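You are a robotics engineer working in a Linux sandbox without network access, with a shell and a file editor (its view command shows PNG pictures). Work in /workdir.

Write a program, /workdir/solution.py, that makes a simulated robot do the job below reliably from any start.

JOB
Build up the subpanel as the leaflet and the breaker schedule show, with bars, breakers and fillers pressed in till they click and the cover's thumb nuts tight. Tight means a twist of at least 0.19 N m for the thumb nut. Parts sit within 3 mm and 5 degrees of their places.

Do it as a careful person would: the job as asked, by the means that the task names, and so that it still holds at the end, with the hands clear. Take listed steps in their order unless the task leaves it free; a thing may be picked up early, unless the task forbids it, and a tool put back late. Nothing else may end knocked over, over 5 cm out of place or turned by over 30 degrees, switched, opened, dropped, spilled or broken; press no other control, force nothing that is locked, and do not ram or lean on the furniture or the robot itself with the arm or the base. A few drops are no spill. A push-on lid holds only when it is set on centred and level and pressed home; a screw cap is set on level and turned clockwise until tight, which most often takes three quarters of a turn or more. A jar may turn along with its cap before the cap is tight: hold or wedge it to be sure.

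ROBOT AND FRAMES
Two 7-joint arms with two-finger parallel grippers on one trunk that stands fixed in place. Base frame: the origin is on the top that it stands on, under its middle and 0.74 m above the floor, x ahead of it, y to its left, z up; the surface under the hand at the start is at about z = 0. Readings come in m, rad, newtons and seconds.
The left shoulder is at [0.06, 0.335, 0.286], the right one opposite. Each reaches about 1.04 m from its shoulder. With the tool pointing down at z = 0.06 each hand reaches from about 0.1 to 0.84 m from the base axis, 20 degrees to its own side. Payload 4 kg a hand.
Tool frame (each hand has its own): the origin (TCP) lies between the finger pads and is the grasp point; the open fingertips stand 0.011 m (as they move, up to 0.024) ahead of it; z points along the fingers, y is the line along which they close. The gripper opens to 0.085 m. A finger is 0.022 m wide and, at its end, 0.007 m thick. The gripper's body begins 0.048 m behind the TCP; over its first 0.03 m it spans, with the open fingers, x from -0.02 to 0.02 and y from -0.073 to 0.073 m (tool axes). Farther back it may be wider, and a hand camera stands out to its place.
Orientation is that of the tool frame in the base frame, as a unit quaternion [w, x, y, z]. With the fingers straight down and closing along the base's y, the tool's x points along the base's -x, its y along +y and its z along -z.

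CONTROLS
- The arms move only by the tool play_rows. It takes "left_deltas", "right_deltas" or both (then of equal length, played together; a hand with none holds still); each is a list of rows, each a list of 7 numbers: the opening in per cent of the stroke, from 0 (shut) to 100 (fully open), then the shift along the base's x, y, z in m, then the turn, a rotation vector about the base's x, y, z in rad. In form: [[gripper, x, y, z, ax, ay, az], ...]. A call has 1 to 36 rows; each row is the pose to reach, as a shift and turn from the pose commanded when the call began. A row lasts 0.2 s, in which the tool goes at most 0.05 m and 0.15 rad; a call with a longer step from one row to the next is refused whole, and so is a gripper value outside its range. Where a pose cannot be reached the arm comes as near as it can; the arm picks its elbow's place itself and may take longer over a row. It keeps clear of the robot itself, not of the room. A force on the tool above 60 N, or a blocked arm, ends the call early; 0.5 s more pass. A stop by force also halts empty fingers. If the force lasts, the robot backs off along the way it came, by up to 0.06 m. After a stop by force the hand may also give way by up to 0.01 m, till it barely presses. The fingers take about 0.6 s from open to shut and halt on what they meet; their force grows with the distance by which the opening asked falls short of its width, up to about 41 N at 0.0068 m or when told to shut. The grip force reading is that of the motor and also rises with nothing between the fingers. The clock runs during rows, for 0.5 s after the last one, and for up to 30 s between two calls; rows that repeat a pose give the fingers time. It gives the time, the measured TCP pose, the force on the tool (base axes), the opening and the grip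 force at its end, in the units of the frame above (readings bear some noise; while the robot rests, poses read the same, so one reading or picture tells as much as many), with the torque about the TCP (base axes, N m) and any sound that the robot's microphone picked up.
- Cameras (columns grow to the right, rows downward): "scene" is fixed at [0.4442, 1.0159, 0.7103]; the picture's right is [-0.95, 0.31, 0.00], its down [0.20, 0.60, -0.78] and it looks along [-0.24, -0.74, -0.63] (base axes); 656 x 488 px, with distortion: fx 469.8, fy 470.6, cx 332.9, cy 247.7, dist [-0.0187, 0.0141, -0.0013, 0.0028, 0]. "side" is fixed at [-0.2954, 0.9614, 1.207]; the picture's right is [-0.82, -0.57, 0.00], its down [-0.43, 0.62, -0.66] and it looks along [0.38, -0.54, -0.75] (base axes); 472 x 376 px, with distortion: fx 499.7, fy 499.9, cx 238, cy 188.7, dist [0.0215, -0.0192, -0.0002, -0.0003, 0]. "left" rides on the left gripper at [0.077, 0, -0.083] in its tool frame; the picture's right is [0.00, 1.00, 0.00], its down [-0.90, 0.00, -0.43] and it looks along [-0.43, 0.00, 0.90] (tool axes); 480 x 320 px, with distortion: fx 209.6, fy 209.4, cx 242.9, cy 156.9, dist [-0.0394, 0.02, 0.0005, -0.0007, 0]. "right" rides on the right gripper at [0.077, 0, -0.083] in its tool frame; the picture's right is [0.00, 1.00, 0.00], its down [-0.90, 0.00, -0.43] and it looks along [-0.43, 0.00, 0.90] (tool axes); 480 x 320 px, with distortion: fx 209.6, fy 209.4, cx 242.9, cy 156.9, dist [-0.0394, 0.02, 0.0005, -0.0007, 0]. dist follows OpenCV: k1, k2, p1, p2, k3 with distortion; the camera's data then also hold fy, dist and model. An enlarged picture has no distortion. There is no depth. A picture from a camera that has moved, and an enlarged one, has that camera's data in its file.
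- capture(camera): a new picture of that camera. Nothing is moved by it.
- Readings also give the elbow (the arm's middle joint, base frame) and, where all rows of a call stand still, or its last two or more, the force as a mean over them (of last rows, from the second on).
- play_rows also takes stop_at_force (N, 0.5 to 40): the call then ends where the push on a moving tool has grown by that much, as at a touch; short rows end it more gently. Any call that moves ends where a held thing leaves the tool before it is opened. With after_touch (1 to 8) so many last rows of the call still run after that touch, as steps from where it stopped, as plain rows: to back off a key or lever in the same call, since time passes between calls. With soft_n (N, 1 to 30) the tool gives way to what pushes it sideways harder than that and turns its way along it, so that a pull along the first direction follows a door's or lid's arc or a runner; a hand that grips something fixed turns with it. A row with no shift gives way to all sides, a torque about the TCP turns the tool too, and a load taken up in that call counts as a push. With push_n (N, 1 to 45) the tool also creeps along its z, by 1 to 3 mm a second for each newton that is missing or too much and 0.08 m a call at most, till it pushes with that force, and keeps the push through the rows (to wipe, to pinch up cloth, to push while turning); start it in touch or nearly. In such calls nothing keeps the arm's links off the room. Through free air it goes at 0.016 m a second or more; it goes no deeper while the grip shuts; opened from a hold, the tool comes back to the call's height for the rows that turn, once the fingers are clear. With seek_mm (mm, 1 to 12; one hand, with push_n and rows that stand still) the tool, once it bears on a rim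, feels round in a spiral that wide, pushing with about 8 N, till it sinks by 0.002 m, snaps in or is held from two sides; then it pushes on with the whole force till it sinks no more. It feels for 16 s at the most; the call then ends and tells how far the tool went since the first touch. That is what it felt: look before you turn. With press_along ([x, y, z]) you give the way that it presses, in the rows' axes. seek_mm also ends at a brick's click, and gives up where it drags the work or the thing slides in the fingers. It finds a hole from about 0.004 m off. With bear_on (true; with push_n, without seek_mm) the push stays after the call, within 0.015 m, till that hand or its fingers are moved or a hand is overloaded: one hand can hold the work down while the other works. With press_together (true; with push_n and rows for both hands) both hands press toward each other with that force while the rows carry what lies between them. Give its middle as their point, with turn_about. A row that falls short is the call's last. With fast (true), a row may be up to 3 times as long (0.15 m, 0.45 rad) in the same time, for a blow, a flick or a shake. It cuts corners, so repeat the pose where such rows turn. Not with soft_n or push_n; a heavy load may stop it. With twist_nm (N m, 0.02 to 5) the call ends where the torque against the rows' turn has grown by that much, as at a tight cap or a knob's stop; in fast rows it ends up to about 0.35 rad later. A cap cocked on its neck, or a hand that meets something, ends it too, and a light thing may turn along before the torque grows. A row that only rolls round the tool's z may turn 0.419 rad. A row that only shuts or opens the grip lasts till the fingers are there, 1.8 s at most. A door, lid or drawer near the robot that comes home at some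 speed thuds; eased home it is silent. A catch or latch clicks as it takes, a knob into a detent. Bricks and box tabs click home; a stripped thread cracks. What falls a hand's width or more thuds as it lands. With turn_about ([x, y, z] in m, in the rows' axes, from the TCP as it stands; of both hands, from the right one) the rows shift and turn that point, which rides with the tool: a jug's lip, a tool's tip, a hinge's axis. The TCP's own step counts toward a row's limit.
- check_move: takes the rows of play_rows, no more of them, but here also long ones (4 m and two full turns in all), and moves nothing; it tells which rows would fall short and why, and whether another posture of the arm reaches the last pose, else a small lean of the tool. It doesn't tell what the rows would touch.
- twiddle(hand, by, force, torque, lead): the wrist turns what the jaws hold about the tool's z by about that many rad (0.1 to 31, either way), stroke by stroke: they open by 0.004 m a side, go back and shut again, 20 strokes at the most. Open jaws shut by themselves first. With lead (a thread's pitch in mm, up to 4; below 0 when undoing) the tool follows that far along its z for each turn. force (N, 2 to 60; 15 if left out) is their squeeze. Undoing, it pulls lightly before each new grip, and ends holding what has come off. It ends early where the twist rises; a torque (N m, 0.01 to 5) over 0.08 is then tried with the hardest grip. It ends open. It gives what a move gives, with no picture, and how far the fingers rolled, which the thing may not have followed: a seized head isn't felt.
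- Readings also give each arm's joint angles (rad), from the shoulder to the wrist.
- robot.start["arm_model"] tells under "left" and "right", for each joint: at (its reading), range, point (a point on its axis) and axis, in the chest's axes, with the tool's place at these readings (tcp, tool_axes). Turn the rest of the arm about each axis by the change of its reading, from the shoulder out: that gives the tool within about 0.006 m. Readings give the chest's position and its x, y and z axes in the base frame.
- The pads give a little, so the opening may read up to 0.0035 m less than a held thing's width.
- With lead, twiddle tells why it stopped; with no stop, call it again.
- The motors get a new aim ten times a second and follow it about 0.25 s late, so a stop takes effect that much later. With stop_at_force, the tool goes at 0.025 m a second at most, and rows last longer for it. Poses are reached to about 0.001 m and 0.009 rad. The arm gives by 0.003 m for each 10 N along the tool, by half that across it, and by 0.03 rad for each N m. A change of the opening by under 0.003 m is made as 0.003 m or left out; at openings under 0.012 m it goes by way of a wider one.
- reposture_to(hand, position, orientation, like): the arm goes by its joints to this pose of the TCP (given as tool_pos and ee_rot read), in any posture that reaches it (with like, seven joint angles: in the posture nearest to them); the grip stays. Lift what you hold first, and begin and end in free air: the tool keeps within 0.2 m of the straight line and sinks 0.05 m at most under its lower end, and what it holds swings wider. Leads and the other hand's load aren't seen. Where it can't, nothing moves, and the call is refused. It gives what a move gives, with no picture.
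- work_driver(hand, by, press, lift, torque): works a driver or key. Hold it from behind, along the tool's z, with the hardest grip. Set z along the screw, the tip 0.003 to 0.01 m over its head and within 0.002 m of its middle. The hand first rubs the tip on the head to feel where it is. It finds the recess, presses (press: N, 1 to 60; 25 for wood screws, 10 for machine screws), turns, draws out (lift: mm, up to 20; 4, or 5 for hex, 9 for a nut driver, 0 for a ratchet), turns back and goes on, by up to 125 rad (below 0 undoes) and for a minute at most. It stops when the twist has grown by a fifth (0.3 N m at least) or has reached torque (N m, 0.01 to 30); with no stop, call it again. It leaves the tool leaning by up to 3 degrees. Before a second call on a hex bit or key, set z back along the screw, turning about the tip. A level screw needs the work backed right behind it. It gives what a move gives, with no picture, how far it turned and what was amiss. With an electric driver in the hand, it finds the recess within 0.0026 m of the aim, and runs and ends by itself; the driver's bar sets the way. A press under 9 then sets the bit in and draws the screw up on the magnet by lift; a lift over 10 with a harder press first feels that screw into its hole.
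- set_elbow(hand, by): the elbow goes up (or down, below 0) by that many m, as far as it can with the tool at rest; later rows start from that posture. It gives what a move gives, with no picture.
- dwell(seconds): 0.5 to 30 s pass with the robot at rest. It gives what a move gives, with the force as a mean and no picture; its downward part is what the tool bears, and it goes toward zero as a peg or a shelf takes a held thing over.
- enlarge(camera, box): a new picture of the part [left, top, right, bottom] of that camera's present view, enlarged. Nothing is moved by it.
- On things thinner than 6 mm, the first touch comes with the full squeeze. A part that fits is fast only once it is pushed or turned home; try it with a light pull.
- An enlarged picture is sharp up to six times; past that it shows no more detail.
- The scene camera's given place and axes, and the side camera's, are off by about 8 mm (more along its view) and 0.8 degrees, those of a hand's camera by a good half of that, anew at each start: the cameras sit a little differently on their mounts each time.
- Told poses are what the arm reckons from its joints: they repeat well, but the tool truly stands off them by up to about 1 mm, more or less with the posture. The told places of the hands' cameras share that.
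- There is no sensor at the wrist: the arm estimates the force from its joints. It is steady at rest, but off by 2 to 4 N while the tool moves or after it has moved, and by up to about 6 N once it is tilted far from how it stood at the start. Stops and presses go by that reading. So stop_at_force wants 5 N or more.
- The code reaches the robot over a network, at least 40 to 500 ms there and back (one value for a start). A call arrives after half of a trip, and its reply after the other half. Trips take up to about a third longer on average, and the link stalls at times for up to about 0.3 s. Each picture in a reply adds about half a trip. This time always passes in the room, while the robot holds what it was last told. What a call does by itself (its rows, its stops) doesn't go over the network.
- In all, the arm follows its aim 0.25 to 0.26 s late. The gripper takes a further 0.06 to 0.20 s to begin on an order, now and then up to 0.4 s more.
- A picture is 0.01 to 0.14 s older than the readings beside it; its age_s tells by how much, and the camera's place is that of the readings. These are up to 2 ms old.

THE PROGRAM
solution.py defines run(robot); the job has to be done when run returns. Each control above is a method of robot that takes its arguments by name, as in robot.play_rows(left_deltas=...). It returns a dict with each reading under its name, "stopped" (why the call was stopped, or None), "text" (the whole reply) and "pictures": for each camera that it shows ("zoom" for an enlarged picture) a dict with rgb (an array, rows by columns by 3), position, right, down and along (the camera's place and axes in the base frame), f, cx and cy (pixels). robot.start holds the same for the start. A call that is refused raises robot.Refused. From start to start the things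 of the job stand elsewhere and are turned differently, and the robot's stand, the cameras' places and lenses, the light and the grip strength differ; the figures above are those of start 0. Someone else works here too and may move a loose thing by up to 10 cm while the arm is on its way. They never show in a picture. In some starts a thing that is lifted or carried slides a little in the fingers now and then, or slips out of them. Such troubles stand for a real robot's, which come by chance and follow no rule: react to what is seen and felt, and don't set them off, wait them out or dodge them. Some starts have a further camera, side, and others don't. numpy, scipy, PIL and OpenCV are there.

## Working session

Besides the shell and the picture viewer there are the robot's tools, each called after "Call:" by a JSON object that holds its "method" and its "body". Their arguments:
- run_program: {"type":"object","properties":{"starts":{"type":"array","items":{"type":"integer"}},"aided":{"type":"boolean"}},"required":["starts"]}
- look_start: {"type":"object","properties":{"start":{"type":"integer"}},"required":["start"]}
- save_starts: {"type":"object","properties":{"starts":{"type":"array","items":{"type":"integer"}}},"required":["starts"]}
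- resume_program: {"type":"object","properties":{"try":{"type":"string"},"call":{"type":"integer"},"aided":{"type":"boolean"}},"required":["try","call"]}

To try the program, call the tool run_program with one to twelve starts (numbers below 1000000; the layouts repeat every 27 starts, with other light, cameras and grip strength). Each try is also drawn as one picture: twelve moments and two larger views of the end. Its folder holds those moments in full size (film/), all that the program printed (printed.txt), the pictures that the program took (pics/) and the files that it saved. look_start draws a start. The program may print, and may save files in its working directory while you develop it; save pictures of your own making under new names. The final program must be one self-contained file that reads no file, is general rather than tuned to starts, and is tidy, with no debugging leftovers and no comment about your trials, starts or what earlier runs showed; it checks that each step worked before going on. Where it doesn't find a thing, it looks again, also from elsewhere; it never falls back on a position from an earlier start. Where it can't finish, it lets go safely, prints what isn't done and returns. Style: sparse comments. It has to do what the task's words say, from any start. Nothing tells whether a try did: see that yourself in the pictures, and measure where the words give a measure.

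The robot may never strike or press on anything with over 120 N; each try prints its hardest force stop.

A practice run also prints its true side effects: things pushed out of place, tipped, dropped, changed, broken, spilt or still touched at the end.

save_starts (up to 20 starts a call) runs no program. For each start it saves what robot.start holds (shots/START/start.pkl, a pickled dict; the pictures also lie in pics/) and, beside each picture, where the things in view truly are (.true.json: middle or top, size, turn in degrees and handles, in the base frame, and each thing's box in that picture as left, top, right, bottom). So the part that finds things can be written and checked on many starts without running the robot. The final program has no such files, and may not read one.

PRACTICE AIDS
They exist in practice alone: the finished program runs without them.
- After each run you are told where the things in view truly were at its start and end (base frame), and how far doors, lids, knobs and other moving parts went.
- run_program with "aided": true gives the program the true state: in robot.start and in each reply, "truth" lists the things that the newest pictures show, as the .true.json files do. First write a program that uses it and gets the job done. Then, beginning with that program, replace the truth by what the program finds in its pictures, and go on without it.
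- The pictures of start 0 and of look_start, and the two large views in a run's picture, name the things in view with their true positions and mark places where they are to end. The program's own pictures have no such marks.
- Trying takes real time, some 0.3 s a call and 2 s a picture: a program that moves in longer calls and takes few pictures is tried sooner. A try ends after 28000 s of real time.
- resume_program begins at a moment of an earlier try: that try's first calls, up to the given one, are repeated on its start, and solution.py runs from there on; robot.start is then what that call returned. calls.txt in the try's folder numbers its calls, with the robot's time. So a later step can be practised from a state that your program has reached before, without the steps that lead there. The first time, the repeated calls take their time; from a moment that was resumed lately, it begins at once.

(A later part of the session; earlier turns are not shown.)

```bash
cd /workdir && ls -la parts src && wc -l parts/* && cat parts/00_head.py parts/10_shapes.py
```

```text
parts:
total 100
drwxr-xr-x  2 agent agent  4096 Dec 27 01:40 .
drwxr-xr-x 11 agent agent  4096 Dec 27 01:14 ..
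-rw-r--r--  1 agent agent  2034 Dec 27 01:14 00_head.py
-rw-r--r--  1 agent agent  8867 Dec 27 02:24 10_shapes.py
-rw-r--r--  1 agent agent 11935 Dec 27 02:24 15_view.py
-rw-r--r--  1 agent agent  9830 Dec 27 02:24 16_find.py
-rw-r--r--  1 agent agent  8762 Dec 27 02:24 20_arm.py
-rw-r--r--  1 agent agent  2254 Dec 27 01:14 25_calib.py
-rw-r--r--  1 agent agent  3808 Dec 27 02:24 30_table.py
-rw-r--r--  1 agent agent 10597 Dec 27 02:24 40_plan.py
-rw-r--r--  1 agent agent   913 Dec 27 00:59 45_steps.py
-rw-r--r--  1 agent agent  5960 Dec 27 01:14 50_hands.py
-rw-r--r--  1 agent agent  7222 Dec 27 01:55 60_work.py

src:
total 88
drwxr-xr-x  2 agent agent 4096 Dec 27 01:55 .
drwxr-xr-x 11 agent agent 4096 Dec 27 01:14 ..
-rw-r--r--  1 agent agent 4882 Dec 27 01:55 dev_head.py
-rw-r--r--  1 agent agent 1078 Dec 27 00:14 e1.py
-rw-r--r--  1 agent agent 1305 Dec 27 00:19 e2.py
-rw-r--r--  1 agent agent 1381 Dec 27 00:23 e3.py
-rw-r--r--  1 agent agent 1902 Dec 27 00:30 e4.py
-rw-r--r--  1 agent agent  667 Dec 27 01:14 e5.py
-rw-r--r--  1 agent agent  483 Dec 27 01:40 e6.py
-rw-r--r--  1 agent agent  379 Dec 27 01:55 e7.py
-rw-r--r--  1 agent agent 2502 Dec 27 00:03 exp_lib.py
-rw-r--r--  1 agent agent 1201 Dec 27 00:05 kin0.py
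-rw-r--r--  1 agent agent 1696 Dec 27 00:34 offline.py
-rw-r--r--  1 agent agent  702 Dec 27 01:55 sf.py
-rw-r--r--  1 agent agent  778 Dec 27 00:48 t1.py
-rw-r--r--  1 agent agent  816 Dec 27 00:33 t2.py
-rw-r--r--  1 agent agent  544 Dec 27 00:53 t3.py
-rw-r--r--  1 agent agent 2109 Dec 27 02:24 t4.py
-rw-r--r--  1 agent agent  471 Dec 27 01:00 t5.py
-rw-r--r--  1 agent agent  539 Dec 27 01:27 t6.py
-rw-r--r--  1 agent agent 1075 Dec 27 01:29 t7.py
   85 parts/00_head.py
  181 parts/10_shapes.py
  215 parts/15_view.py
  187 parts/16_find.py
  184 parts/20_arm.py
   44 parts/25_calib.py
   66 parts/30_table.py
  197 parts/40_plan.py
   15 parts/45_steps.py
  116 parts/50_hands.py
  158 parts/60_work.py
 1448 total
"""Builds up the subpanel: entries and bars, both breaker rows, cover, fillers and thumb nuts.

The hand cameras map the table and fit shape models to what they see. A part that cannot go
straight to its place is first stood upright or moved, the bars by way of the other hand.
Poses are 4 x 4 matrices in metres; the shapes are written in millimetres.
"""
import copy
import itertools
from collections import Counter, namedtuple
from functools import cached_property, lru_cache

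import cv2
import numpy as np
from scipy.ndimage import maximum_filter1d
from scipy.optimize import least_squares
from scipy.spatial import ConvexHull
from scipy.spatial.transform import Rotation

MM = 0.001
DEG = np.pi / 180
X, Y, Z = np.eye(3)


class Trouble(Exception):
    """A step did not come out as expected; place tells where to look again."""

    def __init__(self, what, place=None):
        super().__init__(what)
        self.place = place


# ---------------------------------------------------------------- poses

def turn(vector):
    return cv2.Rodrigues(np.asarray(vector, float))[0]


def turn_of(R):
    return Rotation.from_matrix(R).as_rotvec()


def pose(R=np.eye(3), p=(0, 0, 0)):
    T = np.eye(4)
    T[:3, :3], T[:3, 3] = R, p
    return T


def inverse(T):
    return pose(T[:3, :3].T, -T[:3, :3].T @ T[:3, 3])


def apply(T, points):
    return points @ T[:3, :3].T + T[:3, 3]


def shifted(T, by):
    return pose(T[:3, :3], T[:3, 3] + by)


def nudged(T, step, centre):
    """T after a shift step[:3] and a turn step[3:] about centre."""
    R = turn(step[3:])
    return pose(R @ T[:3, :3], centre + R @ (T[:3, 3] - centre) + step[:3])


def step_between(A, B):
    return np.r_[B[:3, 3] - A[:3, 3], turn_of(B[:3, :3] @ A[:3, :3].T)]


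def unit(v):
    return v / np.linalg.norm(v, axis=-1, keepdims=True)


def wrap(angle):
    return (angle + np.pi) % (2 * np.pi) - np.pi


def heading(angle):
    return np.array([np.cos(angle), np.sin(angle), 0])


def frame(y, z):
    return np.stack([np.cross(y, z), y, z], 1)


# ---------------------------------------------------------------- shapes

def loft(levels, x=0, y=0, sides=4):
    """Corners of a convex solid with a (z, half x, half y) outline at each level."""
    angles = (np.arange(sides) + 0.5) * 2 * np.pi / sides
    ring = np.c_[np.cos(angles), np.sin(angles)] * (np.sqrt(2) if sides == 4 else 1)
    return np.vstack([np.c_[ring * (a, b) + (x, y), np.full(sides, z)] for z, a, b in levels])


def block(xs, ys, zs):
    return np.array(list(itertools.product(xs, ys, zs)), float)


def drum(radius, z0, z1, x=0, y=0, sides=24):
    return loft([(z0, radius, radius), (z1, radius, radius)], x, y, sides)


class Shape:
    """A union of convex solids, with points along its edges."""

    def __init__(self, solids, spacing=2.0):
        self.solids = [solid * MM for solid in solids]
        self.corners = np.vstack(self.solids)
        self.centre = (self.corners.min(0) + self.corners.max(0)) / 2
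        self.radius = np.linalg.norm(self.corners - self.centre, axis=1).max()
        planes, samples = [], []
        for solid in self.solids:
            hull = ConvexHull(solid)
            planes.append(np.unique(hull.equations.round(6), axis=0))
            for i, neighbours in enumerate(hull.neighbors):
                for k, j in enumerate(neighbours):
                    n1, n2 = hull.equations[[i, j], :3]
                    if i < j and n1 @ n2 < 0.9999:
                        a, b = solid[np.delete(hull.simplices[i], k)]
                        count = max(1, int(np.linalg.norm(b - a) / (spacing * MM)))
                        samples += [(a + (b - a) * (m + 0.5) / count, unit(b - a), n1, n2)
                                    for m in range(count)]
        self.planes = np.vstack(planes)
        self.first = np.cumsum([0] + [len(p) for p in planes[:-1]])
        samples = np.array(samples)
        point, _, n1, n2 = samples.transpose(1, 0, 2)
        left, right, out = (self.contains(point + 0.15 * MM * v + 0.002 * MM * (n1 + n2))
                            for v in (n1 - n2, n2 - n1, n1 + n2))
        seam = ((left ^ right) & ~out) | (left & right)
        self.points, self.tangents, self.n1, self.n2 = samples[~seam].transpose(1, 0, 2)
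        self.sharp = (self.n1 * self.n2).sum(1) < 0.5

    def joined(self, other, T):
        """This shape with another one fixed to it at T."""
        both, R = copy.copy(self), T[:3, :3]
        normals = other.planes[:, :3] @ R.T
        both.planes = np.vstack([self.planes, np.c_[normals, other.planes[:, 3] - normals @ T[:3, 3]]])
        both.first = np.r_[self.first, other.first + len(self.planes)]
        both.solids = self.solids + [apply(T, solid) for solid in other.solids]
        both.points = np.vstack([self.points, apply(T, other.points)])
        both.sharp = np.r_[self.sharp, other.sharp]
        for name in ('tangents', 'n1', 'n2'):
            setattr(both, name, np.vstack([getattr(self, name), getattr(other, name) @ R.T]))
        return both

    def depths(self, points):
        return points @ self.planes[:, :3].T + self.planes[:, 3]

    def contains(self, points, margin=0.0):
        return (np.maximum.reduceat(self.depths(points), self.first, 1) < margin).any(1)

    def hides(self, points, eye, margin=-0.05 * MM):
        """Which points are hidden from eye by this shape, grown by margin."""
        if len(points) == 0:
            return np.zeros(0, bool)
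        depth = self.depths(points) - margin
        rate = (eye - points) @ self.planes[:, :3].T
        rate[rate == 0] = 1e-12
        meet = -depth / rate
        enter = np.maximum.reduceat(np.where(rate < 0, meet, 0), self.first, 1)
        leave = np.minimum.reduceat(np.where(rate > 0, meet, 1), self.first, 1)
        return (np.maximum(enter, 0) < np.minimum(leave, 1)).any(1)

    def visible_edges(self, eye):
        """Indices of the edge points seen from eye, and which of them lie on an outline."""
        sight = eye - self.points
        front1, front2 = (sight * self.n1).sum(1) > 0, (sight * self.n2).sum(1) > 0
        seen = np.flatnonzero((front1 ^ front2) | (front1 & front2 & self.sharp))
        seen = seen[~self.hides(self.points[seen], eye)]
        return seen, (front1 ^ front2)[seen]


PITCH, ROW, STUD, HOLDER, NOTCH, RIM = 25.4, 39, 121, 97.9, 50, 61
STRIPS = [((slot - 2.5) * PITCH, y) for y in (-ROW, ROW) for slot in range(6)]


def breaker_solids(poles):
    wide = (poles - 1) * PITCH / 2
    half = 12.4 + wide
    feet = [loft([(0, 9.3, 32.7), (1.8, 11.1, 34.5), (6.01, 11.1, 34.5)], x)
            for x in sorted({-wide, wide})]
    body = loft([(6, half, 38), (43.8, half, 38), (45, half - 1.2, 36.8)])
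    nose = loft([(44.99, half, 20), (58, half, 20), (60, half - 2, 18)])
    toggle = block((-4.5 - wide, 4.5 + wide), (-3.9, 3.9), (59.99, 70.7))
    return feet + [body, nose, toggle]


def entry_solids():
    cheeks = [np.vstack([block((-18, 18), (4.1 * s, 6.6 * s), [0]),
                         block((-19, 19), (2.05 * s, 6.6 * s), (4, 33.7))]) for s in (-1, 1)]
    return cheeks + [block((-15, 15), (-2.06, 2.06), (6, 33.7))]


def cover_solids():
    plate = [block((77.1 * s, 132.5 * s), (-105, 105), (0, 3)) for s in (-1, 1)]
    plate += [block((-77.11, 77.11), ys, (0, 3)) for ys in ((-105, -60), (-18, 18), (60, 105))]
    holes = [drum(3.8, 2.99, 3.2, STUD * s, sides=12) for s in (-1, 1)]
    knob = loft([(2.99, 12, 12), (29, 12, 12), (31, 10, 10)], sides=24)
    return plate + holes + [block((-58, 58), (-99.8, -66.1), (2.99, 3.2)), knob]


def box_solids():
    solids = [block((-132.4, 132.4), (-104.9, 104.9), (0, 3)),
              block((-132.4, 132.4), (-104.9, -102), (2.99, RIM)),
              block((-132.4, 132.4), (102, 104.9), (2.99, 33)),
              block((-34.5, 34.5), (102, 104.9), (32.99, RIM)),
              block((-79.5, 79.5), (-80, 80), (2.99, 14.9)),
              block((-74.61, 74.61), (-4.1, 4.1), (14.89, 20))]
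    for s in (-1, 1):
        solids += [block((129.5 * s, 132.4 * s), (-102.01, 102.01), (2.99, RIM)),
                   block((65.5 * s, 132.4 * s), (102, 104.9), (32.99, RIM)),
                   block((114 * s, 129.51 * s), (-8, 8), (49, RIM)),
                   block((-79.5, 79.5), (73.9 * s, 80 * s), (14.89, 20)),
                   block((74.6 * s, 79.5 * s), (-73.91, 73.91), (14.89, 20)),
                   block((88.5 * s, 107.3 * s), (-52.4, 52.4), (2.99, 9)),
                   drum(3, RIM - 0.01, 75, STUD * s, sides=12)]
    return solids + [block((x - 4, x + 4), (y - 16, y + 16), (14.89, 15.2)) for x, y in STRIPS]


BOX = Shape(box_solids(), 4)
SHAPES = {
    'single': Shape(breaker_solids(1)),
    'double': Shape(breaker_solids(2)),
    'bar': Shape([loft([(0, 5.5, 48.5), (1.5, 7, 50), (16, 7, 50)]),
                  block((-4, 4), (-46, 46), (15.99, 24))]),
    'entry': Shape(entry_solids(), 1),
    'filler': Shape([loft([(0, 10, 18.3), (2, 12, 20.3), (6.51, 12, 20.3)]),
                     block((-12.3, 12.3), (-23.8, 23.8), (6.5, 8.3)),
                     block((-3.9, 3.9), (-14.8, 14.8), (8.29, 22.7))], 1),
    'nut': Shape([drum(8, 0, 5.01), drum(12.7, 5, 15, sides=48), drum(3.2, 14.99, 15.2)], 1),
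    'cover': Shape(cover_solids(), 3),
}


def tip_reach(opening):
    """How far the fingertips stand ahead of the TCP."""
    return np.sqrt(0.05715 ** 2 - (opening / 2 - 0.0057) ** 2) - 0.0329


def finger_solids(opening_mm):
    inner, tip = opening_mm / 2, tip_reach(opening_mm * MM) / MM
    crank_y, crank_z = np.interp(opening_mm, (0, 85), (56, 63)), np.interp(opening_mm, (0, 85), (-62, -86))
    solids = []
    for s in (-1, 1):
        knuckle = block((-13.5, 13.5), s * (inner + np.array([19, 31])), (tip - 56, tip - 44.5))
        crank = block((-17, 17), (s * (crank_y - 6), s * (crank_y + 7)), (crank_z - 7, crank_z + 5))
        root = block((-13.5, 13.5), (s * inner, s * (inner + 14)), (tip - 50, tip - 37.5))
        solids += [block((-11, 11), (s * inner, s * (inner + 7)), (tip - 37.5, tip)),
                   block((-7.5, 7.5), (s * (inner + 7), s * (inner + 13)), (tip - 40, tip - 6.5)),
                   np.vstack([root, knuckle]), np.vstack([knuckle, crank]),
                   np.vstack([root, block((-19.5, 19.5), (s * 6, s * 20), (-82, -72))])]
    return solids


@lru_cache(None)
def finger_shape(opening_mm):
    return Shape(finger_solids(opening_mm), 50)


@lru_cache(None)
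def hand_shape(opening_mm):
    palm = np.vstack([block((-12, 12), (-22, 22), [-48]), block((-20, 20), (-42, 42), (-80, -100))])
    camera = np.vstack([block([66], (-15, 15), [-96]), block((86, 97), (-15, 15), [-88]),
                        block((38, 97), (-15, 15), [-122])])
    return Shape([palm, camera, drum(39, -310, -100, sides=10), block((-53, -28), (-20, 20), (-118, -83)),
                  block((30, 80), (-46, 46), (-166, -140))] + finger_solids(opening_mm), 6)
```

```bash
cd /workdir && cat parts/15_view.py parts/16_find.py
```

```text
# ---------------------------------------------------------------- pictures

def ramp(value, low, high):
    return np.clip((value - low) / (high - low), 0, 1)


def disc(radius):
    return cv2.getStructuringElement(cv2.MORPH_ELLIPSE, (2 * radius + 1,) * 2)


def sample(image, uv):
    uv = uv.astype(np.float32)
    if uv.size == 0:
        return np.zeros(uv.shape[:-1] + image.shape[2:])
    values = cv2.remap(image, uv.reshape(len(uv), -1, 2), None, cv2.INTER_LINEAR, None, cv2.BORDER_REPLICATE)
    return values.reshape(uv.shape[:-1] + image.shape[2:])


class View:
    """An enlarged picture of a hand camera. Warmth, the log of red over blue, tells wood from parts."""

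    def __init__(self, picture, arm):
        self.arm, self.tool, self.opening = arm, arm.tool, arm.opening
        u, _, v = np.linalg.svd(np.stack([picture[axis] for axis in ('right', 'down', 'along')], 1))
        self.told = pose(u @ v, picture['position'])
        self.focal, self.middle = picture['f'], np.array([picture['cx'], picture['cy']])
        rgb = picture['rgb'].astype(np.float32)
        self.size = np.array(rgb.shape[1::-1])
        red, green, blue = np.log(cv2.GaussianBlur(rgb, (0, 0), 1) + 3).transpose(2, 0, 1)
        self.brightness, self.warmth, self.greenness = (red + green + blue) / 3, red - blue, green - (red + blue) / 2
        tint = np.log((rgb[..., :1] + 10) / (rgb[..., 2:] + 10))
        self.edge_image = cv2.GaussianBlur(np.dstack([16 * np.sqrt(rgb + 4), 60 * tint]), (0, 0), 0.8)

    @property
    def camera(self):
        return self.told @ self.arm.camera_error

    @cached_property
    def foreground(self):
        warmth, greenness = self.warmth - self.arm.wood[1], self.greenness - self.arm.wood[2]
        dark = ramp(self.arm.wood[0] - self.brightness, 0.3, 0.8)
        mask = np.maximum.reduce([ramp(0.1 * dark - warmth, 0.14, 0.26), ramp(warmth, 0.28, 0.42),
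                                  ramp(np.abs(greenness), 0.08, 0.14)]).astype(np.float32)
        return cv2.morphologyEx(mask, cv2.MORPH_CLOSE, np.ones((3, 3)))

    @cached_property
    def slopes(self):
        """How well an edge across each of eight directions is borne out near each pixel."""
        du, dv = (cv2.Sobel(self.edge_image, -1, *order) / 8 for order in ((1, 0), (0, 1)))
        return np.array([cv2.GaussianBlur(ramp(np.linalg.norm(du * np.cos(a) + dv * np.sin(a), axis=2), 2, 14),
                                          (0, 0), 1.5) for a in np.arange(8, dtype=np.float32) * np.pi / 8])

    def project(self, points):
        local = apply(inverse(self.camera), points)
        return self.middle + self.focal * local[..., :2] / np.maximum(local[..., 2:], 0.005)

    def shows(self, points, border=3):
        uv = self.project(points)
        return ((uv > border) & (uv < self.size - border - 1)).all(-1)

    def on_plane(self, image, grid, height, outside):
        """The image as it lies on the level plane at that height."""
        lens = np.array([[self.focal, 0, self.middle[0]], [0, self.focal, self.middle[1]], [0, 0, 1]])
        cells = np.array([[0, CELL, grid.low[0]], [CELL, 0, grid.low[1]], [0, 0, height], [0, 0, 1]])
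        matrix = lens @ inverse(self.camera)[:3] @ cells
        return cv2.warpPerspective(image, matrix, grid.shape[::-1], None, cv2.INTER_LINEAR | cv2.WARP_INVERSE_MAP,
                                   cv2.BORDER_CONSTANT, outside)

    def silhouette(self, things, grow):
        mask = np.zeros(self.size[::-1], np.uint8)
        for shape, T in things:
            if self.shows(apply(T, shape.corners), -20).any():
                for solid in shape.solids:
                    outline = cv2.convexHull(np.round(self.project(apply(T, solid))).astype(np.int32))
                    cv2.fillConvexPoly(mask, outline, 1)
        return cv2.dilate(mask, disc(grow)) > 0

    def open_edges(self, shape, T, blockers=()):
        """Indices of the shape's edge points in plain sight, and which of them lie on an outline."""
        eye = self.camera[:3, 3]
        seen, outline = shape.visible_edges(apply(inverse(T), eye))
        keep = self.shows(apply(T, shape.points[seen]))
        for other, place in [(finger_shape(round(self.opening / MM)), self.tool), *blockers]:
            local = inverse(place)
            points = apply(local @ T, shape.points[seen[keep]])
            keep[keep] = ~other.hides(points, apply(local, eye), 0.7 * MM)
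        return seen[keep], outline[keep]

    def normals(self, points, tangents):
        uv = self.project(points)
        along = unit(self.project(points + 0.1 * MM * tangents) - uv + 1e-9)
        return uv, along[:, ::-1] * (1, -1)

    def nearest_edges(self, uv, normals, radius):
        """How far along each normal the picture's best edge lies, and how strong it is."""
        steps = np.arange(-radius - 1, radius + 1.01, 0.5)
        line, across = uv[:, None] + steps[:, None] * normals[:, None], normals[:, None, ::-1] * (1, -1)
        profile = np.mean([sample(self.edge_image, line + k * across) for k in (-1.5, 0, 1.5)], 0)
        slope = np.linalg.norm(profile[:, 2:] - profile[:, :-2], axis=2)
        before, here, after, steps = slope[:, :-2], slope[:, 1:-1], slope[:, 2:], steps[2:-2]
        merit = np.where((here >= before) & (here > after), here * np.exp(-(steps / radius) ** 2), 0)
        best = np.arange(len(uv)), merit.argmax(1)
        curve = np.minimum(before[best] - 2 * here[best] + after[best], -1e-6)
        offsets = steps[best[1]] + np.clip(0.25 * (before[best] - after[best]) / curve, -0.5, 0.5)
        return offsets, np.where(merit[best] > 0, here[best], 0)


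Fit = namedtuple('Fit', 'pose support information')


def fit(shape, T, views, spread, search, axes=np.eye(3), blockers=(), lead=0):
    """Moves the shape from T onto the pictures' edges.

    spread tells how far T may be off along and about the axes, search how far away edges are looked for.
    """
    basis = np.kron(np.eye(2), axes)
    prior = basis @ np.diag(np.asarray(spread, float) ** -2) @ basis.T
    first, support, information = T @ pose(p=shape.centre), 0.0, prior
    T = shifted(T, lead)
    for k, share in enumerate((1, 0.7, 0.45, 0.25, 0.12, 0.05, 0.05)):
        if k in (0, 3):
            seen = [(view, *view.open_edges(shape, T, blockers)) for view in views]
            seen = [entry for entry in seen if len(entry[1]) > 5]
        if not seen:
            break
        centre, terms = apply(T, shape.centre), []
        for view, indices, outline in seen:
            points = apply(T, shape.points[indices])
            uv, normals = view.normals(points, shape.tangents[indices] @ T[:3, :3].T)
            local = apply(inverse(view.camera), points)
            pixel = local[:, 2].mean() / view.focal
            radius, blur = max(2, round(share * search / pixel)), max(0.8, 0.25 * MM / pixel)
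            offsets, strength = view.nearest_edges(uv, normals, radius)
            rate = np.c_[normals, -(normals * local[:, :2]).sum(1) / local[:, 2]] * view.focal / local[:, 2:]
            rate = rate @ view.camera[:3, :3].T
            weight = ramp(strength, 2.5, 10) * np.where(outline, 1, 0.6) * min(1, 40 / len(uv)) / blur ** 2
            terms.append(np.c_[rate, np.cross(points - centre, rate), offsets, weight, strength,
                               np.tile([max(0.3 * radius, 0.75 * blur), blur], (len(uv), 1))])
        terms = np.vstack(terms)
        rates, (offsets, weight, strength, scale, blur) = terms[:, :6], terms[:, 6:].T
        drift, step = step_between(first, T @ pose(p=shape.centre)), np.zeros(6)
        for _ in range(5):
            weighted = rates.T * weight / (1 + ((offsets - rates @ step) / scale) ** 2)
            information = weighted @ rates + prior
            step = np.linalg.solve(information, weighted @ offsets - prior @ drift)
        T = nudged(T, step, centre)
        support = float(np.mean((np.abs(offsets - rates @ step) < blur) * ramp(strength, 2, 5)))
    return Fit(T, support, information)


def search_fit(shape, T, view, spread, reach, axes=np.eye(3), blockers=()):
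    """A fit for when T may be off by up to reach: it is begun from the best shifts in the picture."""
    indices, _ = view.open_edges(shape, T, blockers)
    uv, normals = view.normals(apply(T, shape.points[indices]), shape.tangents[indices] @ T[:3, :3].T)
    directions = np.round(np.arctan2(normals[:, 1], normals[:, 0]) * 8 / np.pi).astype(int) % 8
    pixel = apply(inverse(view.camera), apply(T, shape.centre))[2] / view.focal
    steps = np.linspace(-reach, reach, 25) / pixel
    shifts = np.stack(np.meshgrid(steps, steps), -1)
    u, v = np.moveaxis(np.clip(np.round(uv + shifts[:, :, None]).astype(int), 0, view.size - 1), -1, 0)
    scores = view.slopes[directions, v, u].sum(2)
    peaks = scores == cv2.dilate(scores, np.ones((3, 3)))
    moves = shifts[peaks][np.argsort(-scores[peaks])[:3]] * pixel @ view.camera[:3, :2].T
    return max((fit(shape, T, [view], spread, 0.003, axes, blockers, move) for move in moves),
               key=lambda found: found.support)


def refit(shape, T, view, near, far, reach, axes=np.eye(3), blockers=()):
    """A fit with the spread near, unless one with the spread far is clearly better."""
    close = fit(shape, T, [view], near, 0.002, axes, blockers)
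    if close.support > 0.85:
        return close
    wide = search_fit(shape, T, view, far, reach, axes, blockers)
    return wide if wide.support > close.support + 0.1 else close


def outline_match(shape, T, views, blockers=()):
    """Near 1 where the shape's outline parts foreground from wood. Low down, a part may mirror the wood."""
    terms = []
    for view in views:
        indices, outline = view.open_edges(shape, T, blockers)
        indices, eye = indices[outline], view.camera[:3, 3]
        points = apply(T, shape.points[indices])
        out = unit(np.cross(shape.tangents[indices] @ T[:3, :3].T, points - eye))
        out *= np.sign((out * ((shape.n1 + shape.n2)[indices] @ T[:3, :3].T)).sum(1))[:, None]
        beyond = points + 2.5 * MM * out
        far = eye + 1.5 * (beyond - eye)
        free = ~np.any([other.hides(apply(inverse(place), far), apply(inverse(place), eye))
                        for other, place in [(shape, T), *blockers]], 0)
        inside, outside = (sample(view.foreground, view.project(p[free])) for p in (points - 2 * MM * out, beyond))
        terms.append(np.maximum(inside, 0.6 * ramp(points[free, 2], 0.006, 0.002)) - outside)
    terms = np.concatenate(terms + [[]])
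    return terms.sum() / (len(terms) + 5)


def tone(views, shape, T, ranges):
    """Brightness, warmth and greenness against the wood's, of the faces of a block of the shape (mm)."""
    low, high = np.array(ranges, float).T * MM
    spots = np.array(list(itertools.product((0.3, 0.4, 0.6, 0.7), repeat=3)))
    values, weights = [], []
    for view, axis, side in itertools.product(views, range(3), (0, 1)):
        points = low + (high - low) * np.unique(np.where(np.arange(3) == axis, side, spots), axis=0)
        normal, eye = np.eye(3)[axis] * (2 * side - 1), apply(inverse(T), view.camera[:3, 3])
        points = points[~shape.hides(points + 0.5 * MM * normal, eye) & view.shows(apply(T, points))]
        facing, uv = unit(eye - low) @ normal, view.project(apply(T, points))
        if facing > 0.3 and len(points):
            values.append(np.median([sample(image, uv) for image in (view.brightness, view.warmth, view.greenness)], 1)
                          - view.arm.wood)
            weights.append(len(points) * facing ** 2 * (1.3 + T[2, :3] @ normal) ** 2)
    return np.average(values, 0, weights) if values else np.full(3, np.nan)


def wood_tone(views):
    pixels = np.vstack([np.dstack([view.brightness, view.warmth, view.greenness])[::4, ::4].reshape(-1, 3)
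                        for view in views])
    return np.median(pixels[pixels[:, 1] > np.percentile(pixels[:, 1], 8) + 0.3], 0)
# ---------------------------------------------------------------- finding things

CELL = 0.002
ON_TABLE = (0.02, 0.02, 0.0004, 0.003, 0.003, 0.5)
SURE, LIKELY = 1.35, 0.9
# Brightness of the body, warmth and greenness of the toggle.
BREAKERS = {'single': {'10 A breaker': (0.6, 0.8, 0.35), '15 A breaker': (0.15, -1.15, -0.1),
                       '20 A breaker': (-0.8, -0.37, -0.05)},
            'double': {'30 A breaker': (0.15, -0.38, -0.05), '60 A breaker': (-0.75, 0.75, -0.47)}}
KINDS = {'cable entry': 'entry', 'neutral bar': 'bar', 'ground bar': 'bar', 'cover': 'cover', 'filler': 'filler',
         'thumb nut': 'nut', **{name: kind for kind in BREAKERS for name in BREAKERS[kind]}}


class Grid:
    """Square cells on the table; rows run along x and columns along y."""

    def __init__(self, low, high):
        self.low = np.array(low[:2], float)
        self.shape = tuple(int(n) for n in np.round((np.array(high[:2]) - self.low) / CELL) + 1)

    def cells(self, points):
        return tuple(np.clip(np.round((points[..., :2] - self.low) / CELL).astype(int), 0,
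                             np.array(self.shape) - 1).T)

    def point(self, row, column):
        return np.r_[self.low + CELL * np.array([row, column]), 0]

    def paint(self, image, solids, value):
        for solid in solids:
            outline = cv2.convexHull(np.round(16 * (solid[:, 1::-1] - self.low[::-1]) / CELL).astype(np.int32))
            cv2.fillConvexPoly(image, outline, float(value), shift=4)
        return image

    def solid_up_to(self, views, height):
        """Where no view sees wood through a pillar of that height."""
        solid = np.ones(self.shape, np.float32)
        for view, z in itertools.product(views, np.linspace(0, height, int(height / 0.012) + 2)):
            solid = np.minimum(solid, view.on_plane(view.foreground, self, z, 1))
        return solid


TABLE = Grid((-0.14, -1.2), (0.8, 0.8))
Rest = namedtuple('Rest', 'kind up height')
USUAL_RESTS = [Rest('cover', Z, 0.003), Rest('double', X, 0.05), Rest('double', Z, 0.045),
               Rest('single', X, 0.0248), Rest('single', Z, 0.045), Rest('bar', X, 0.011), Rest('bar', Z, 0.016),
               Rest('entry', Z, 0.0337), Rest('filler', Z, 0.0083), Rest('nut', Z, 0.015)]
ODD_RESTS = [Rest('entry', Y, 0.0132), Rest('entry', X, 0.038), Rest('double', Y, 0.076), Rest('single', Y, 0.076)]


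def resting(kind, up, place=(0, 0), yaw=0.0):
    """The pose of a part on the table with its own direction up pointing upward and its middle over place."""
    R = turn(yaw * Z) @ frame(unit(Y - up * up[1]) if abs(up[1]) < 0.9 else Z, up).T
    shape = SHAPES[kind]
    return pose(R, np.r_[np.asarray(place)[:2] - (R @ shape.centre)[:2], -(shape.corners @ R[2]).min()])


def stencil(solids, height, rim):
    """Offsets in cells of points on the solids that reach height, and of points in a rim around them all."""
    half = int(np.abs(np.vstack(solids)[:, :2]).max() / CELL) + rim + 2
    grid = Grid((-half * CELL,) * 2, (half * CELL,) * 2)
    whole, top = (grid.paint(np.zeros(grid.shape, np.uint8), [s for s in solids if s[:, 2].max() > level], 1)
                  for level in (-1, height - 2 * MM))
    zones = cv2.erode(top, disc(1)), cv2.dilate(whole, disc(rim)) - whole
    return [np.random.default_rng(0).permutation(np.argwhere(zone))[:200] - half for zone in zones]


def best_matches(inside, outside, stencils, where, least):
    """(score, row, column, stencil number) wherever a stencil covers inside well with its rim off outside."""
    everywhere, width = np.flatnonzero(where & (np.indices(where.shape).sum(0) % 2 == 0)), where.shape[1]
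    hits = []
    for k, zones in enumerate(stencils):
        cells, (inner, rim) = everywhere, (zone @ (width, 1) for zone in zones)
        for count, doubt in ((8, 0.25), (32, 0.12), (200, 0)):
            scores = (inside.take(inner[:count, None] + cells, mode='clip').mean(0)
                      - outside.take(rim[:count, None] + cells, mode='clip').mean(0))
            cells, scores = cells[scores > least - doubt], scores[scores > least - doubt]
        hits.append(np.c_[scores, cells // width, cells % width, np.full(len(cells), k)])
    hits = np.vstack(hits)
    matches = []
    while len(hits) and len(matches) < 200:
        best = hits[hits[:, 0].argmax()]
        matches.append((best[0], *best[1:].astype(int)))
        apart = np.abs(hits - best)
        hits = hits[(apart[:, 1:3].max(1) > 7) | (np.minimum(apart[:, 3], len(stencils) - apart[:, 3]) > 3)]
    return matches


def find_box(views):
    """The box is known by its twelve copper strips."""
    copper = np.max([view.on_plane(ramp(view.warmth - view.arm.wood[1], 0.1, 0.3).astype(np.float32),
                                   TABLE, 0.015, 0) for view in views], 0)
    strips = [block((x - 5, x + 5), (y - 16, y + 16), [0]) * MM for x, y in STRIPS]
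    yaws = np.arange(-180, 0, 5) * DEG
    stencils = [stencil([strip @ turn(yaw * Z).T for strip in strips], 0, 14) for yaw in yaws]
    fits = []
    for _, row, column, k in best_matches(copper, copper, stencils, cv2.blur(copper, (70, 70)) > 0.08, 0.25)[:3]:
        for yaw in (yaws[k], yaws[k] + np.pi):
            T = pose(turn(yaw * Z), TABLE.point(row, column))
            nearest = min(views, key=lambda view: np.linalg.norm(view.project(T[:3, 3]) - view.size / 2))
            fits.append(search_fit(BOX, T, nearest, (0.02, 0.02, 0.005, 0.01, 0.01, 0.1), 0.02))
    return max(fits, key=lambda found: found.support, default=None)


def candidates(views, rest, grid, blank):
    """(score, kind, pose) wherever the outline of a part in this rest matches the foreground."""
    kind, up, height = rest
    shape = SHAPES[kind]
    full = 1 if kind == 'nut' else 180 if abs(up[2]) == 1 else 360
    yaws = np.arange(0, full, 4 if kind == 'cover' else 10) * DEG
    stencils = [stencil([apply(resting(kind, up, yaw=yaw), solid) for solid in shape.solids], height, 4)
                for yaw in yaws]
    top = np.nan_to_num(np.fmin.reduce([view.on_plane(view.foreground, grid, height, np.nan) for view in views]))
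    solid = grid.solid_up_to(views, height)
    around = cv2.blur(solid, (2 * int(1.3 * shape.radius / CELL) + 5,) * 2)
    where = (cv2.dilate(top, disc(1)) > 0.7) & (around < 0.75) & (blank == 0)
    return [(score, kind, resting(kind, up, grid.point(row, column), yaws[k] + flip))
            for score, row, column, k in best_matches(top, 0.7 * solid + 0.3 * top, stencils, where, 0.5)
            for flip in (0, np.pi)[:1 + (kind == 'cover')]]


def confirm(kind, T, views, others):
    """The part as fitted from T; a real one in plain sight scores over SURE."""
    shape = SHAPES[kind]
    near = [view for view in views if view.shows(apply(T, shape.corners)).mean() > 0.5]
    blockers = [(other, place) for other, place in others
                if np.linalg.norm(place[:3, 3] - T[:3, 3]) < other.radius + shape.radius + 0.03]
    T, support, _ = fit(shape, T, near, ON_TABLE, 0.005, blockers=blockers)
    score = outline_match(shape, T, near, blockers) + support
    name = name_of(kind, T, near) if score > LIKELY else None
    return Part(kind, name, T, score if name else 0)


def name_of(kind, T, views):
    """What the part is by its colours, or None where they rule it out."""
    shape = SHAPES[kind]
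    if kind in BREAKERS:
        wide = PITCH / 2 * (kind == 'double')
        body = tone(views, shape, T, ((-12.4 - wide, 12.4 + wide), (-38, 38), (6, 45)))
        toggle = tone(views, shape, T, ((-4.5 - wide, 4.5 + wide), (-3.9, 3.9), (60, 70.7)))
        colours = np.r_[body[0], toggle[1:]]
        return min(BREAKERS[kind], key=lambda name: np.nansum(((colours - BREAKERS[kind][name]) * (0.6, 1, 2)) ** 2))
    if kind == 'bar':
        brightness, _, greenness = tone(views, shape, T, ((-7, 7), (-50, 50), (1.5, 16)))
        return 'ground bar' if greenness > 0.12 else 'neutral bar' if brightness > -0.5 else None
    if kind == 'nut':
        _, warmth, greenness = tone(views, shape, T, ((-12, 12), (-12, 12), (5, 15)))
        return 'thumb nut' if warmth > 0.15 and greenness > 0.07 else None
    return {'entry': 'cable entry', 'filler': 'filler', 'cover': 'cover'}[kind]


class Part:
    def __init__(self, kind, name, T, score):
        self.kind, self.name, self.pose, self.score, self.shape = kind, name, T, score, SHAPES[kind]

    @property
    def centre(self):
        return apply(self.pose, self.shape.centre)


def find_parts(views, rests, grid, taken, wanted):
    """The parts that the views show clear of the taken (shape, pose) pairs; wanted counts them by name."""
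    blank = grid.paint(np.zeros(grid.shape, np.float32), [apply(T, shape.corners) for shape, T in taken], 1)
    wanted, taken, found, doubtful = Counter(wanted), list(taken), [], []

    def is_open(kind, T):
        return (any(count > 0 and KINDS[name] == kind for name, count in wanted.items())
                and not blank[grid.cells(apply(T, SHAPES[kind].centre))])

    def accept(part):
        if wanted[part.name] > 0 and is_open(part.kind, part.pose):
            wanted[part.name] -= 1
            found.append(part)
            taken.append((part.shape, part.pose))
            grid.paint(blank, [apply(part.pose, part.shape.corners)], 1)

    kinds = {KINDS[name] for name in +wanted}
    options = [entry for rest in rests if rest.kind in kinds for entry in candidates(views, rest, grid, blank)]
    for first, kind, T in sorted(options, key=lambda entry: -entry[0]):
        if is_open(kind, T):
            part = confirm(kind, T, views, taken)
            if part.score > SURE:
                accept(part)
            elif part.score > LIKELY:
                doubtful.append(part)
    for part in sorted(doubtful, key=lambda part: -part.score):
        accept(part)
    return found
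```

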